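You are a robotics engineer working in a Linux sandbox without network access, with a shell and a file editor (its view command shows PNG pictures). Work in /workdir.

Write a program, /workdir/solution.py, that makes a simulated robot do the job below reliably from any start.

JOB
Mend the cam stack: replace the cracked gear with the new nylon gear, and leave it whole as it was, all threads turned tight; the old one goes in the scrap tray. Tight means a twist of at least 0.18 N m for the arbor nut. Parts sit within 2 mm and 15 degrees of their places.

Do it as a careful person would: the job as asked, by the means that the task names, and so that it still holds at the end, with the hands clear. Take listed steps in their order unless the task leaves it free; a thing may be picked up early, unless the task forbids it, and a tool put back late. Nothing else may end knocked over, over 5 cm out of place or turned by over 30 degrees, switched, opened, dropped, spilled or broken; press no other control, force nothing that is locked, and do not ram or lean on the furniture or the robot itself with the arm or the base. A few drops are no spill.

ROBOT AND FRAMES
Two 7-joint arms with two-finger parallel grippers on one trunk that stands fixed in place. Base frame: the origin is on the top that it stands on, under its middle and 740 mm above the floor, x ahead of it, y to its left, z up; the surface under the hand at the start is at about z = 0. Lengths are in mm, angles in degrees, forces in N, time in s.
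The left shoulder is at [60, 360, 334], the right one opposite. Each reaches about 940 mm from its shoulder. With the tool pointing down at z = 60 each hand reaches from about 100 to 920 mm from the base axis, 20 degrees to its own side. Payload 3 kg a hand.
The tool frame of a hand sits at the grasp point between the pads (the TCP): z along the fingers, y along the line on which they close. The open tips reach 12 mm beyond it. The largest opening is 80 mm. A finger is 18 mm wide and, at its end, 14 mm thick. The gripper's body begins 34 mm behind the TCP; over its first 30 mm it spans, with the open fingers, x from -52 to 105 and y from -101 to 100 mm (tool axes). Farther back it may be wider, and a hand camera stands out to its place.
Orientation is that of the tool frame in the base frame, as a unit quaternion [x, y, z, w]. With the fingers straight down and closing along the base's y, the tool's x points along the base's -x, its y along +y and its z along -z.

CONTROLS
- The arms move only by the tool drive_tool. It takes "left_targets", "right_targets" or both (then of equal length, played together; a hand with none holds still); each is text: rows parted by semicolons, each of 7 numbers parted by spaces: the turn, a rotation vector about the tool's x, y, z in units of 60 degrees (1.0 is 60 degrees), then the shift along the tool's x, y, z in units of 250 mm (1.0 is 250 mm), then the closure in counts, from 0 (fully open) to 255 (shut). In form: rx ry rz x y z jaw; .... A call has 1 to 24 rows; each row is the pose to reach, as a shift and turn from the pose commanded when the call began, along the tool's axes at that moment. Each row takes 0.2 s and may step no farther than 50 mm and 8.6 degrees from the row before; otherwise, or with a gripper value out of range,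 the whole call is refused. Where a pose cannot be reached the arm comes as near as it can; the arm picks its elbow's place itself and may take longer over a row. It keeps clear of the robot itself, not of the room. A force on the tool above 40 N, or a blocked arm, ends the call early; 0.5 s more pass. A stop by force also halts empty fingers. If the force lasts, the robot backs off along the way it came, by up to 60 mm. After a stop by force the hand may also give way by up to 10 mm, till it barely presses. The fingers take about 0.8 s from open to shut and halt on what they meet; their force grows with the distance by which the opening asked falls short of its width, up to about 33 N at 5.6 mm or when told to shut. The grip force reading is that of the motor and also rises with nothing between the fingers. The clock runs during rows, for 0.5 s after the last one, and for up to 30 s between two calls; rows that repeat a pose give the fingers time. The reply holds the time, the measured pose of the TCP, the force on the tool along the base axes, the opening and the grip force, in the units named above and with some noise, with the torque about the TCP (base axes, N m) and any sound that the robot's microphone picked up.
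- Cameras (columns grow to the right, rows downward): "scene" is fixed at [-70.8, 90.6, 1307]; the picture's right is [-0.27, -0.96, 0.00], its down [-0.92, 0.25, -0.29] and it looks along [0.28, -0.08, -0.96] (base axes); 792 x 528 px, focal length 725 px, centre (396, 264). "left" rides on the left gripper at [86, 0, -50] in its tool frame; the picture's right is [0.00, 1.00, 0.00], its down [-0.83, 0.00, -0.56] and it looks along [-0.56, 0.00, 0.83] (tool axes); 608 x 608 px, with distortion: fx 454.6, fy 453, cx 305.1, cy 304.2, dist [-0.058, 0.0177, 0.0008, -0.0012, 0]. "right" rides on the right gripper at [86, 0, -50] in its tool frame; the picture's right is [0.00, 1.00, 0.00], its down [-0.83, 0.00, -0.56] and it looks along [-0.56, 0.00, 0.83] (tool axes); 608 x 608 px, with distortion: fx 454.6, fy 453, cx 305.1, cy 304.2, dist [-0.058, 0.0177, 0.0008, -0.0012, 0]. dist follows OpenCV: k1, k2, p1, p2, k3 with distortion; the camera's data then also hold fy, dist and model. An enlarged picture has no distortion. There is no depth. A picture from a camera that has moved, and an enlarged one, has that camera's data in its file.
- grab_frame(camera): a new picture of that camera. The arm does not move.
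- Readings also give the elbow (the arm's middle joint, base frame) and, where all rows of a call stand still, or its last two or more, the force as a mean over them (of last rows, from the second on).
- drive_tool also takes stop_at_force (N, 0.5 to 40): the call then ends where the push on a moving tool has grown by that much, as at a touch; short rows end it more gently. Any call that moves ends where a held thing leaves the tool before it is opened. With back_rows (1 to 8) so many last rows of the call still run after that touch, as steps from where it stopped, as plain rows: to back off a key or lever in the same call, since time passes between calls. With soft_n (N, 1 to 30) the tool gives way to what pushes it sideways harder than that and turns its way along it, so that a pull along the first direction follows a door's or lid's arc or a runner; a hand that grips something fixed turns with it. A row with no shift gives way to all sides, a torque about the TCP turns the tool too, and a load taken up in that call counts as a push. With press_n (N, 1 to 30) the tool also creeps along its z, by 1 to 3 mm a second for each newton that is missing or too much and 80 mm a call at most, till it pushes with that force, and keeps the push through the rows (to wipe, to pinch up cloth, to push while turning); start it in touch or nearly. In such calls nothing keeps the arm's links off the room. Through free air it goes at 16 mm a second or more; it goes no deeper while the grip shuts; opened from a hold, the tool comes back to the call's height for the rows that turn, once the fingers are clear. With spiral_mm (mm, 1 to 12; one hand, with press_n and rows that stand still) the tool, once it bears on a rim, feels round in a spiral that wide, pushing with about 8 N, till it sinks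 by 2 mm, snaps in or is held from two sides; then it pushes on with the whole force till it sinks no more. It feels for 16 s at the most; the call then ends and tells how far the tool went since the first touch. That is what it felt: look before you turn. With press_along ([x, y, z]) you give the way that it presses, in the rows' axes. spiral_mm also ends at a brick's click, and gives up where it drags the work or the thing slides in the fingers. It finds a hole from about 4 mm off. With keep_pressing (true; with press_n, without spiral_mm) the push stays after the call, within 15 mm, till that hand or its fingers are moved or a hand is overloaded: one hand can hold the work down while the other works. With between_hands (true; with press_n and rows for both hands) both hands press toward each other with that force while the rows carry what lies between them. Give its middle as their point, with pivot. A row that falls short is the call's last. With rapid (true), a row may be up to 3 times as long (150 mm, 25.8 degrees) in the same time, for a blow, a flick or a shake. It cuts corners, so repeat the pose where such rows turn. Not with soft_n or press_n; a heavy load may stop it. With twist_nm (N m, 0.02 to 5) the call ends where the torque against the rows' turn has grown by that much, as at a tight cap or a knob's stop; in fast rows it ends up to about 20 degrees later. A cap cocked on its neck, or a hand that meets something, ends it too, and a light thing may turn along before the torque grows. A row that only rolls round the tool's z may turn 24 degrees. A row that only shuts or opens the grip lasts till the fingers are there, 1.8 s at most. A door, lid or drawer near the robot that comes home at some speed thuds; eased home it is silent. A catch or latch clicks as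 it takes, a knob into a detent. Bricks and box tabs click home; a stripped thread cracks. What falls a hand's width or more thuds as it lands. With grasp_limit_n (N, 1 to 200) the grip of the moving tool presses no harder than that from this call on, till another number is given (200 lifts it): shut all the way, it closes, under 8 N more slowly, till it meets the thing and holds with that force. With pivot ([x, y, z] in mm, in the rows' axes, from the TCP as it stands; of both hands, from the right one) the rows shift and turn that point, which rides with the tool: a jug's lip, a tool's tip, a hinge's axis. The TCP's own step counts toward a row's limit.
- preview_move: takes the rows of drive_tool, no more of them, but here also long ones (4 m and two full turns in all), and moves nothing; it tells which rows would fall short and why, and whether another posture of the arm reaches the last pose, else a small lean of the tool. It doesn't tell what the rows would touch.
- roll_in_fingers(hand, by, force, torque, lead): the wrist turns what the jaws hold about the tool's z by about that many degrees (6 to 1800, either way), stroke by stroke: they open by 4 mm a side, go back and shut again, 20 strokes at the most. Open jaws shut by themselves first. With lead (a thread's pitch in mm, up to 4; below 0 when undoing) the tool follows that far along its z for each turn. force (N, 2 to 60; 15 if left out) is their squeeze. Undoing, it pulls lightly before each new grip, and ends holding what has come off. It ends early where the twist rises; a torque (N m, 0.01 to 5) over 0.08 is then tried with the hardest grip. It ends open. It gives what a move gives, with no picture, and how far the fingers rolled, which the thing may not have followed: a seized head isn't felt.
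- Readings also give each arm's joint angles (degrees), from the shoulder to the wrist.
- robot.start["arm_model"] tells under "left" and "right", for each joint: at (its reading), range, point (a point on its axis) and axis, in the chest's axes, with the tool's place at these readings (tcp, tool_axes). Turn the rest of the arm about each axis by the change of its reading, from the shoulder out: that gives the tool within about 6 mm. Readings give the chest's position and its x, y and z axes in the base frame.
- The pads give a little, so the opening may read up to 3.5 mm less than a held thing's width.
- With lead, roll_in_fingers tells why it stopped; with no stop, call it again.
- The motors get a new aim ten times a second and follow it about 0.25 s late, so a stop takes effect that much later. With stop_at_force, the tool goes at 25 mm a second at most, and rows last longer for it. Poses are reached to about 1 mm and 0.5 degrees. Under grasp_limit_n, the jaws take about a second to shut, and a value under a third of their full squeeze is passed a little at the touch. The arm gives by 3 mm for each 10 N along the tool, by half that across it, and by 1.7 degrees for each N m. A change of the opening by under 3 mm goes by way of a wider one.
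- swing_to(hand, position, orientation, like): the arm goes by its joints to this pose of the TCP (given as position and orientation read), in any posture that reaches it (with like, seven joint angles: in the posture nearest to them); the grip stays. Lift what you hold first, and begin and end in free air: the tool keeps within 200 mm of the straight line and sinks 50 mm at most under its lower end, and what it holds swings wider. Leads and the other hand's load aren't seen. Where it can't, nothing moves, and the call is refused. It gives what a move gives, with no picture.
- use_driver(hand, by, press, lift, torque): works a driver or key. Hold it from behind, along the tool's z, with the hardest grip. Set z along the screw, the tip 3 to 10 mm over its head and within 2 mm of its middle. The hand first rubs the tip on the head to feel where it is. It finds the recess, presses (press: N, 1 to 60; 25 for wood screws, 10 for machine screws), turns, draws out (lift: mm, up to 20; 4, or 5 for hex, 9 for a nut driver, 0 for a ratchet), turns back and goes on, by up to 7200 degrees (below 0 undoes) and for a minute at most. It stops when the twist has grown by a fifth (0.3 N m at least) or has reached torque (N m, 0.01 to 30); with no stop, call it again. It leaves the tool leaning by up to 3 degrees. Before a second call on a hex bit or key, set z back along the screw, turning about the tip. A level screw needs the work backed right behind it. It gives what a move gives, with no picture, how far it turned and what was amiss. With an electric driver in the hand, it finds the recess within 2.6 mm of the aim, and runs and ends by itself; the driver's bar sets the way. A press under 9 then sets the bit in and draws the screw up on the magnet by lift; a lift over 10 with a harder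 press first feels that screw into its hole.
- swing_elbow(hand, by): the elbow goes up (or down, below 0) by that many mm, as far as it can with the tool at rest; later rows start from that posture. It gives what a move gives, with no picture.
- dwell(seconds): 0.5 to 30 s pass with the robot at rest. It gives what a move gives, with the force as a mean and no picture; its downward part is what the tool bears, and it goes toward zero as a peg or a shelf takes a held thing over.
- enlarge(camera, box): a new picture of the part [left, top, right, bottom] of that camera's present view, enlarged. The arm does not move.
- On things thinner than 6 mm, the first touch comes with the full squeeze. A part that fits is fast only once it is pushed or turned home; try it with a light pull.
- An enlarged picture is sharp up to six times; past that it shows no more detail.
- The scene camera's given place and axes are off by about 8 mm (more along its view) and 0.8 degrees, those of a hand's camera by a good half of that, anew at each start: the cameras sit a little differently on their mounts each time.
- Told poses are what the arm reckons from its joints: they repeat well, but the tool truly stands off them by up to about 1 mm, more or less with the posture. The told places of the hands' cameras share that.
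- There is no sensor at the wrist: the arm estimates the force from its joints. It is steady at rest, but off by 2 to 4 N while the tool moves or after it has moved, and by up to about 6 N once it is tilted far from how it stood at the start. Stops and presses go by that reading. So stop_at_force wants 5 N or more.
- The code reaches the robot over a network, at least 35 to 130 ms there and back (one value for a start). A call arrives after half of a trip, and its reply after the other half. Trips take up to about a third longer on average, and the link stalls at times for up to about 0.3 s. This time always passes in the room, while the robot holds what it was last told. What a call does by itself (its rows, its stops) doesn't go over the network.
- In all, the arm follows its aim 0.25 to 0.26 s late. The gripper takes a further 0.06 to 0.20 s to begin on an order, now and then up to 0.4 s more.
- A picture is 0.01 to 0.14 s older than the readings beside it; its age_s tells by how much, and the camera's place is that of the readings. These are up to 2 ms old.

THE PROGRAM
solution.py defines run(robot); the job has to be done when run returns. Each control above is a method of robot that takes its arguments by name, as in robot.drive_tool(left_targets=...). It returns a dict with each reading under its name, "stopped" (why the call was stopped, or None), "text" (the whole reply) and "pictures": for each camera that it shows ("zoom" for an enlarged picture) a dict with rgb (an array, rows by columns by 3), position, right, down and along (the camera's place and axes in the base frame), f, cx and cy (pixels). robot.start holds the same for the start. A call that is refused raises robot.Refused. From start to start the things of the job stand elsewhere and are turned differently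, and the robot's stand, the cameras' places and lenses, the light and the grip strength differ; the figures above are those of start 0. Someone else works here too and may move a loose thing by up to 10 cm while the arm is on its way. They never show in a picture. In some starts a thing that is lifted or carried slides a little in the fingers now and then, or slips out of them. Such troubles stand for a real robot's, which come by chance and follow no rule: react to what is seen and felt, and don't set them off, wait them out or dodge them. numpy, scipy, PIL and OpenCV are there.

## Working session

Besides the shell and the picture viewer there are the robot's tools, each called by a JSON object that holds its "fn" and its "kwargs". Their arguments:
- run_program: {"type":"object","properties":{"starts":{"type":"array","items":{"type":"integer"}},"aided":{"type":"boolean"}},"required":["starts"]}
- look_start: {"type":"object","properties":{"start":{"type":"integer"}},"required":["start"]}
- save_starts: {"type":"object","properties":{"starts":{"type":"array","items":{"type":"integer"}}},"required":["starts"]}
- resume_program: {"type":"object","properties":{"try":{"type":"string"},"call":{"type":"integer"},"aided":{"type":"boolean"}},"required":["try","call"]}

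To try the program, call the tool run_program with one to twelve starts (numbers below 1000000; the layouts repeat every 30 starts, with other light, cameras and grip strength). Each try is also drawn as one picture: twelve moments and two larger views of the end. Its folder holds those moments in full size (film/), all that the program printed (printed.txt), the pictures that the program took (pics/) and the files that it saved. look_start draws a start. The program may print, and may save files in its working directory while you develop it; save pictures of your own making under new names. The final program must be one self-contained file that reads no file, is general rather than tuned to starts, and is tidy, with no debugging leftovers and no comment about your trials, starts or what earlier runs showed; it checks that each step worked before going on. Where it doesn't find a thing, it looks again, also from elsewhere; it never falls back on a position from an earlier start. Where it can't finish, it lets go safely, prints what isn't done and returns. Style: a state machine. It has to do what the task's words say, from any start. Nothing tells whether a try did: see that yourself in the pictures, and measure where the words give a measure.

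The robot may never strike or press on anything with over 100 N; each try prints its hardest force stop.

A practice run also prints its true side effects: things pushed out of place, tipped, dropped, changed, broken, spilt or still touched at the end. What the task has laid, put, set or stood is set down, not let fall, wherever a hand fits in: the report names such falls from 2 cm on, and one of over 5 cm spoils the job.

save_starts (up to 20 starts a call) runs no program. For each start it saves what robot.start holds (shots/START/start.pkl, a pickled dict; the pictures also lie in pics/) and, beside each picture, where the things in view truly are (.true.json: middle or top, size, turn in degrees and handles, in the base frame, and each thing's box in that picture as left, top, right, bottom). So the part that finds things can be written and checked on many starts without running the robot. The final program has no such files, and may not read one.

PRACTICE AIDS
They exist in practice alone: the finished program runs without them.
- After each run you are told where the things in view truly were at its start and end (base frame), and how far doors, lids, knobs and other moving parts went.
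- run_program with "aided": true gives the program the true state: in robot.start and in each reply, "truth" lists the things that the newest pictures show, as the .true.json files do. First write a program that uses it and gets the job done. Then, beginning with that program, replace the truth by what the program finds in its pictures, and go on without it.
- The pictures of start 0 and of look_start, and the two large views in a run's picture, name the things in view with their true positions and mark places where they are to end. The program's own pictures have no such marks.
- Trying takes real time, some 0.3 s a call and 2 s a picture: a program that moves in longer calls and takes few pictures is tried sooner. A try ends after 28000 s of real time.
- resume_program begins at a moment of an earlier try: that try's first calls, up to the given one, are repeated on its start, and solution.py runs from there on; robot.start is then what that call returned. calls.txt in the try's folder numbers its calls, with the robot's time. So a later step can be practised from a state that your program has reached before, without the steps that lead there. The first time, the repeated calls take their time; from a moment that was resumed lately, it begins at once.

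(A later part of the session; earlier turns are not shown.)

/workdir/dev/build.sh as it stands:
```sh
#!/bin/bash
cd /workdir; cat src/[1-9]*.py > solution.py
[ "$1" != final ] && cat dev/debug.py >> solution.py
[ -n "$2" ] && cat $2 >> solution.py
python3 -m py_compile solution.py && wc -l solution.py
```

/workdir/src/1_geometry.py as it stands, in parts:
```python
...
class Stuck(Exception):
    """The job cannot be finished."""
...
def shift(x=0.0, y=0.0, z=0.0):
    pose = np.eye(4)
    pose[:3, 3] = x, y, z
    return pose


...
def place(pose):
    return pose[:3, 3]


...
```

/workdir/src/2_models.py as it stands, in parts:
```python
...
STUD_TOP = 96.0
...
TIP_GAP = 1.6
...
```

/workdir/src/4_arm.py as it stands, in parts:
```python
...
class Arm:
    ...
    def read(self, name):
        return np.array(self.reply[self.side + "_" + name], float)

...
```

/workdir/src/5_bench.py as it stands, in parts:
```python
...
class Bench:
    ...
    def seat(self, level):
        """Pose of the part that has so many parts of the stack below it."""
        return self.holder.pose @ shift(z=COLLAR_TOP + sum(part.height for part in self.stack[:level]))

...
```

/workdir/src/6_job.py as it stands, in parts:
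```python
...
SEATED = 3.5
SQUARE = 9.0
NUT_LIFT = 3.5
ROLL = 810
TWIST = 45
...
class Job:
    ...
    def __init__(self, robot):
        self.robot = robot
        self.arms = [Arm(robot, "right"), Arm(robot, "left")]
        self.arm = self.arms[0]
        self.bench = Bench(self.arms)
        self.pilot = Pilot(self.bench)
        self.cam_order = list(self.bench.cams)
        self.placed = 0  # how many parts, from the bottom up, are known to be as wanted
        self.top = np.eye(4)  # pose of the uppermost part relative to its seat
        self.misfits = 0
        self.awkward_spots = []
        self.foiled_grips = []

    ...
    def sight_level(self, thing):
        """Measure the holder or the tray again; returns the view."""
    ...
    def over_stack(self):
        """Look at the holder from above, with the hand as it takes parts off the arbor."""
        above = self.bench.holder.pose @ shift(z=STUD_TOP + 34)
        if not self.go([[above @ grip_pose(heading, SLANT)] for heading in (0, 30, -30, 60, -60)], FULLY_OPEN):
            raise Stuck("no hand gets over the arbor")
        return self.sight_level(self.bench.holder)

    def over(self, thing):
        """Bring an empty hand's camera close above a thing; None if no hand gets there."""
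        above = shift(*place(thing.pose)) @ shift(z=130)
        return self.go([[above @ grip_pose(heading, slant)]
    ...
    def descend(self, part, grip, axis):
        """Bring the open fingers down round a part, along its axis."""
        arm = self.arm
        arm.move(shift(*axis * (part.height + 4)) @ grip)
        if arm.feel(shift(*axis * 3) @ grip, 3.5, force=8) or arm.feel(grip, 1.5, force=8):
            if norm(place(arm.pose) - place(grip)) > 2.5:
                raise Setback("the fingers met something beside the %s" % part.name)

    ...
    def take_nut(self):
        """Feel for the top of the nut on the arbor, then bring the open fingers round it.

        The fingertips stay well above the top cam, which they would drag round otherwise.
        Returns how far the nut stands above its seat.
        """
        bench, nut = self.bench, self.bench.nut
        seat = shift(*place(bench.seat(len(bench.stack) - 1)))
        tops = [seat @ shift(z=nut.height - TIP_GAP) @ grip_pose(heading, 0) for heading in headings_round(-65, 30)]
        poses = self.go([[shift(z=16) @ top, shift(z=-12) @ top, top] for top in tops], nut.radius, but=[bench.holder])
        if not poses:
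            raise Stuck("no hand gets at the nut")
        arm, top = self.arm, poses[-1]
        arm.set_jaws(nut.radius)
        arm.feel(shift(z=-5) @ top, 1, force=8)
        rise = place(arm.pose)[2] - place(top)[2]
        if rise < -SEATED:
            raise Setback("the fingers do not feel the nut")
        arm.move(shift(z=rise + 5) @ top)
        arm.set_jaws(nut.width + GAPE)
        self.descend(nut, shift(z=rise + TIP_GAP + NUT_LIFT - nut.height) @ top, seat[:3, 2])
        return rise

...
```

```bash
cd /workdir && cp -r src dev/src_v031 && cat dev/ed.py && python3 - <<'E'
p='/workdir/src/6_job.py'
s=open(p).read()
def rep(a,b):
    global s
    assert s.count(a)==1,a
    s=s.replace(a,b)
rep("""        self.misfits = 0
        self.awkward_spots = []
""","""        self.site = None  # where the holder stood before the work made it creep
        self.misfits = 0
        self.awkward_spots = []
""")
rep("""            raise Stuck("no hand gets over the arbor")
        return self.sight_level(self.bench.holder)
""","""            raise Stuck("no hand gets over the arbor")
        view = self.sight_level(holder)
        if self.site is None or norm(self.site - place(holder.pose)[:2]) > CREEP:
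            self.site = place(holder.pose)[:2]
        return view
""")
rep("""        above = self.bench.holder.pose @ shift(z=STUD_TOP + 34)
""","""        holder = self.bench.holder
        above = holder.pose @ shift(z=STUD_TOP + 34)
""")
rep("""SQUARE = 9.0
""","""SQUARE = 9.0
CREEP = 3.5
""")
rep("""        The fingertips stay well above the top cam, which they would drag round otherwise.
""","""        The fingertips stay well above the top cam, which they would drag round otherwise.
        A nut that is well on its thread is gripped toward the holder's site, which eases the holder back there.
""")
rep("""        self.descend(nut, shift(z=rise + TIP_GAP + NUT_LIFT - nut.height) @ top, seat[:3, 2])
""","""        back = np.clip(self.site - place(seat)[:2], -1.5, 1.5) * (rise < 2 * SEATED)
        self.descend(nut, shift(*back, rise + TIP_GAP + NUT_LIFT - nut.height) @ top, seat[:3, 2])
""")
open(p,'w').write(s)
E
dev/build.sh; grep -n "def shift" -A6 src/1_geometry.py; grep -n "def place" -A3 src/1_geometry.py
```

```text
import glob
def rep(old,new,n=1):
    hits=[(f,open(f).read()) for f in glob.glob('/workdir/src/*.py')]; hits=[(f,s) for f,s in hits if old in s]
    c=sum(s.count(old) for f,s in hits); assert c==n,(c,old[:80])
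    for f,s in hits: open(f,'w').write(s.replace(old,new))
def between(a,b,new):
    hits=[(f,open(f).read()) for f in glob.glob('/workdir/src/*.py')]; hits=[(f,s) for f,s in hits if a in s]
    assert len(hits)==1 and hits[0][1].count(a)==1,(len(hits),a); f,s=hits[0]; i=s.index(a); j=s.index(b,i+1) if b else len(s)
    open(f,'w').write(s[:i]+new+s[j:])
1831 solution.py
30:def shift(x=0.0, y=0.0, z=0.0):
31-    pose = np.eye(4)
32-    pose[:3, 3] = x, y, z
33-    return pose
34-
35-
36-def turn(x=0.0, y=0.0, z=0.0):
50:def place(pose):
51-    return pose[:3, 3]
52-
53-
```

{"fn": "run_program", "kwargs": {"starts": [15,74,65,73,60,71]}}

```text
start 15: the program ran to its end; ended at 1170 s after 499 calls; force stops 0; side effects: none; picture: runs/032_start15/film.png
truly, at the start (base frame, mm): nylon gear middle [164.0, 29.0, 20.0], turned 12.0 degrees; pattern cam middle [270.0, 170.0, 56.0], turned -90.0 degrees; pattern cam middle [270.0, 170.0, 67.0], turned -90.0 degrees; pattern cam middle [270.0, 170.0, 78.0], turned -90.0 degrees; pattern cam middle [270.0, 170.0, 89.0], turned -90.0 degrees; arbor nut middle [270.0, 170.0, 102.0], turned -90.0 degrees; cracked gear middle [270.0, 170.0, 42.0], turned -90.0 degrees; cams scrap top [345.0, -5.0, 15.0], turned -90.0 degrees; cam stack leaflet middle [557.0, 175.0, 133.0], turned -90.0 degrees; scrap tray middle [345.0, -5.0, 20.0], turned -90.0 degrees
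truly, at the end (base frame, mm): nylon gear middle [269.0, 169.0, 42.0], turned -90.0 degrees; pattern cam middle [269.0, 170.0, 56.0], turned -91.0 degrees; pattern cam middle [269.0, 169.0, 67.0], turned -91.0 degrees; pattern cam middle [269.0, 169.0, 78.0], turned -91.0 degrees; pattern cam middle [269.0, 169.0, 89.0], turned -91.0 degrees; cracked gear middle [344.0, -4.0, 24.0], turned -90.0 degrees; cams scrap top [345.0, -5.0, 15.0], turned -90.0 degrees
Setback: the green cam is not where it was
Done: the stack stands on the nylon gear, its nut is tight, and the cracked gear is in the tray.
cpu 92

start 74: the program ran to its end; ended at 1089 s after 472 calls; force stops 0; side effects: none; picture: runs/032_start74/film.png
truly, at the start (base frame, mm): nylon gear middle [190.0, -44.0, 19.0], turned 117.0 degrees; pattern cam middle [320.0, 70.0, 56.0], turned -90.0 degrees; pattern cam middle [320.0, 70.0, 67.0], turned -90.0 degrees; pattern cam middle [320.0, 70.0, 78.0], turned -90.0 degrees; pattern cam middle [320.0, 70.0, 89.0], turned -90.0 degrees; arbor nut middle [320.0, 70.0, 102.0], turned -90.0 degrees; cracked gear middle [320.0, 70.0, 42.0], turned -90.0 degrees; cams scrap top [395.0, -105.0, 15.0], turned -90.0 degrees; scrap tray middle [395.0, -105.0, 20.0], turned -90.0 degrees; cam stack leaflet middle [615.0, 70.0, 133.0], turned -90.0 degrees; cam arbor holder middle [320.0, 70.0, 59.0], turned -90.0 degrees; cam stack job board middle [345.0, 70.0, 6.0], turned -90.0 degrees
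truly, at the end (base frame, mm): nylon gear middle [319.0, 70.0, 42.0], turned -90.0 degrees; pattern cam middle [319.0, 70.0, 56.0], turned -90.0 degrees; pattern cam middle [319.0, 70.0, 67.0], turned -90.0 degrees; pattern cam middle [320.0, 70.0, 78.0], turned -90.0 degrees; pattern cam middle [319.0, 71.0, 89.0], turned -91.0 degrees; arbor nut middle [319.0, 70.0, 102.0], turned -149.0 degrees; cracked gear middle [395.0, -103.0, 24.0], turned -105.0 degrees; cams scrap top [395.0, -105.0, 15.0], turned -90.0 degrees
Setback: the green cam is not where it was
Done: the stack stands on the nylon gear, its nut is tight, and the cracked gear is in the tray.
cpu 92

start 65: the program ran to its end; ended at 1082 s after 449 calls; force stops 0; side effects: none; picture: runs/032_start65/film.png
truly, at the start (base frame, mm): nylon gear middle [129.0, -76.0, 16.0], turned -124.0 degrees; pattern cam middle [270.0, 120.0, 56.0], turned -90.0 degrees; pattern cam middle [270.0, 120.0, 67.0], turned -90.0 degrees; pattern cam middle [270.0, 120.0, 78.0], turned -90.0 degrees; pattern cam middle [270.0, 120.0, 89.0], turned -90.0 degrees; arbor nut middle [270.0, 120.0, 102.0], turned -90.0 degrees; cracked gear middle [270.0, 120.0, 42.0], turned -90.0 degrees; cams scrap top [267.0, -70.0, 15.0], turned 136.0 degrees; cam stack leaflet middle [564.0, 199.0, 133.0], turned -89.0 degrees; cam arbor holder middle [270.0, 120.0, 59.0], turned -90.0 degrees; cam stack job board middle [295.0, 120.0, 6.0], turned -90.0 degrees; scrap tray middle [267.0, -70.0, 20.0], turned 136.0 degrees
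truly, at the end (base frame, mm): nylon gear middle [269.0, 119.0, 42.0], turned -90.0 degrees; pattern cam middle [269.0, 120.0, 56.0], turned -90.0 degrees; pattern cam middle [269.0, 120.0, 67.0], turned -90.0 degrees; pattern cam middle [269.0, 120.0, 78.0], turned -91.0 degrees; pattern cam middle [269.0, 120.0, 89.0], turned -91.0 degrees; arbor nut middle [269.0, 120.0, 102.0], turned 79.0 degrees; cracked gear middle [264.0, -69.0, 24.0], turned -60.0 degrees; cams scrap top [267.0, -70.0, 15.0], turned 136.0 degrees
Done: the stack stands on the nylon gear, its nut is tight, and the cracked gear is in the tray.
cpu 77

start 73: the program ran to its end; ended at 1261 s after 505 calls; force stops 1, the hardest at 40 N; side effects: none; picture: runs/032_start73/film.png
truly, at the start (base frame, mm): nylon gear middle [220.0, -69.0, 20.0], turned -34.0 degrees; pattern cam middle [320.0, 70.0, 56.0], turned -90.0 degrees; pattern cam middle [320.0, 70.0, 67.0], turned -90.0 degrees; pattern cam middle [320.0, 70.0, 78.0], turned -90.0 degrees; pattern cam middle [320.0, 70.0, 89.0], turned -90.0 degrees; arbor nut middle [320.0, 70.0, 102.0], turned -90.0 degrees; cracked gear middle [320.0, 70.0, 42.0], turned -90.0 degrees; cams scrap top [342.0, -121.0, 15.0], turned -161.0 degrees; cam stack leaflet middle [612.0, 69.0, 133.0], turned -90.0 degrees; cam arbor holder middle [320.0, 70.0, 59.0], turned -90.0 degrees; cam stack job board middle [345.0, 70.0, 6.0], turned -90.0 degrees
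truly, at the end (base frame, mm): nylon gear middle [320.0, 70.0, 42.0], turned -86.0 degrees; pattern cam middle [320.0, 70.0, 56.0], turned -86.0 degrees; pattern cam middle [320.0, 70.0, 67.0], turned -86.0 degrees; pattern cam middle [320.0, 70.0, 78.0], turned -86.0 degrees; pattern cam middle [320.0, 70.0, 89.0], turned -87.0 degrees; arbor nut middle [320.0, 70.0, 102.0], turned 60.0 degrees; cracked gear middle [339.0, -120.0, 24.0], turned -118.0 degrees; cams scrap top [342.0, -121.0, 15.0], turned -161.0 degrees
Setback: the arbor nut slipped out of the fingers
Setback: the black cam is not where it was
Done: the stack stands on the nylon gear, its nut is tight, and the cracked gear is in the tray.
cpu 85

start 60: the program ran to its end; ended at 1055 s after 425 calls; force stops 0; side effects: none; picture: runs/032_start60/film.png
truly, at the start (base frame, mm): nylon gear middle [370.0, 26.0, 20.0], turned 106.0 degrees; pattern cam middle [270.0, 20.0, 56.0], turned -90.0 degrees; pattern cam middle [270.0, 20.0, 67.0], turned -90.0 degrees; pattern cam middle [270.0, 20.0, 78.0], turned -90.0 degrees; pattern cam middle [270.0, 20.0, 89.0], turned -90.0 degrees; arbor nut middle [270.0, 20.0, 102.0], turned -90.0 degrees; cracked gear middle [270.0, 20.0, 42.0], turned -90.0 degrees; cams scrap top [345.0, -155.0, 15.0], turned -90.0 degrees; cam stack leaflet middle [565.0, 20.0, 133.0], turned -90.0 degrees; scrap tray middle [345.0, -155.0, 20.0], turned -90.0 degrees
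truly, at the end (base frame, mm): nylon gear middle [269.0, 19.0, 42.0], turned -91.0 degrees; pattern cam middle [269.0, 20.0, 56.0], turned -91.0 degrees; pattern cam middle [270.0, 19.0, 67.0], turned -91.0 degrees; pattern cam middle [269.0, 19.0, 78.0], turned -91.0 degrees; pattern cam middle [269.0, 19.0, 89.0], turned -91.0 degrees; arbor nut middle [270.0, 19.0, 102.0], turned -168.0 degrees; cracked gear middle [344.0, -155.0, 24.0], turned -90.0 degrees; cams scrap top [345.0, -155.0, 15.0], turned -90.0 degrees
Done: the stack stands on the nylon gear, its nut is tight, and the cracked gear is in the tray.
cpu 71

start 71: the program ran to its end; ended at 1115 s after 474 calls; force stops 0; side effects: none; picture: runs/032_start71/film.png
truly, at the start (base frame, mm): pattern cam middle [320.0, 70.0, 56.0], turned -90.0 degrees; pattern cam middle [320.0, 70.0, 67.0], turned -90.0 degrees; pattern cam middle [320.0, 70.0, 78.0], turned -90.0 degrees; pattern cam middle [320.0, 70.0, 89.0], turned -90.0 degrees; arbor nut middle [320.0, 70.0, 102.0], turned -90.0 degrees; cracked gear middle [320.0, 70.0, 42.0], turned -90.0 degrees; cams scrap top [352.0, -109.0, 15.0], turned -71.0 degrees; cam stack leaflet middle [615.0, 74.0, 133.0], turned -88.0 degrees; scrap tray middle [352.0, -109.0, 20.0], turned -71.0 degrees; cam arbor holder middle [320.0, 70.0, 59.0], turned -90.0 degrees; cam stack job board middle [345.0, 70.0, 6.0], turned -90.0 degrees
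truly, at the end (base frame, mm): nylon gear middle [320.0, 69.0, 42.0], turned -90.0 degrees; pattern cam middle [319.0, 70.0, 56.0], turned -91.0 degrees; pattern cam middle [320.0, 69.0, 67.0], turned -91.0 degrees; pattern cam middle [319.0, 70.0, 78.0], turned -91.0 degrees; pattern cam middle [319.0, 70.0, 89.0], turned -91.0 degrees; arbor nut middle [320.0, 70.0, 102.0], turned -159.0 degrees; cracked gear middle [350.0, -108.0, 24.0], turned -90.0 degrees; cams scrap top [352.0, -109.0, 15.0], turned -71.0 degrees
Done: the stack stands on the nylon gear, its nut is tight, and the cracked gear is in the tray.
cpu 82
```

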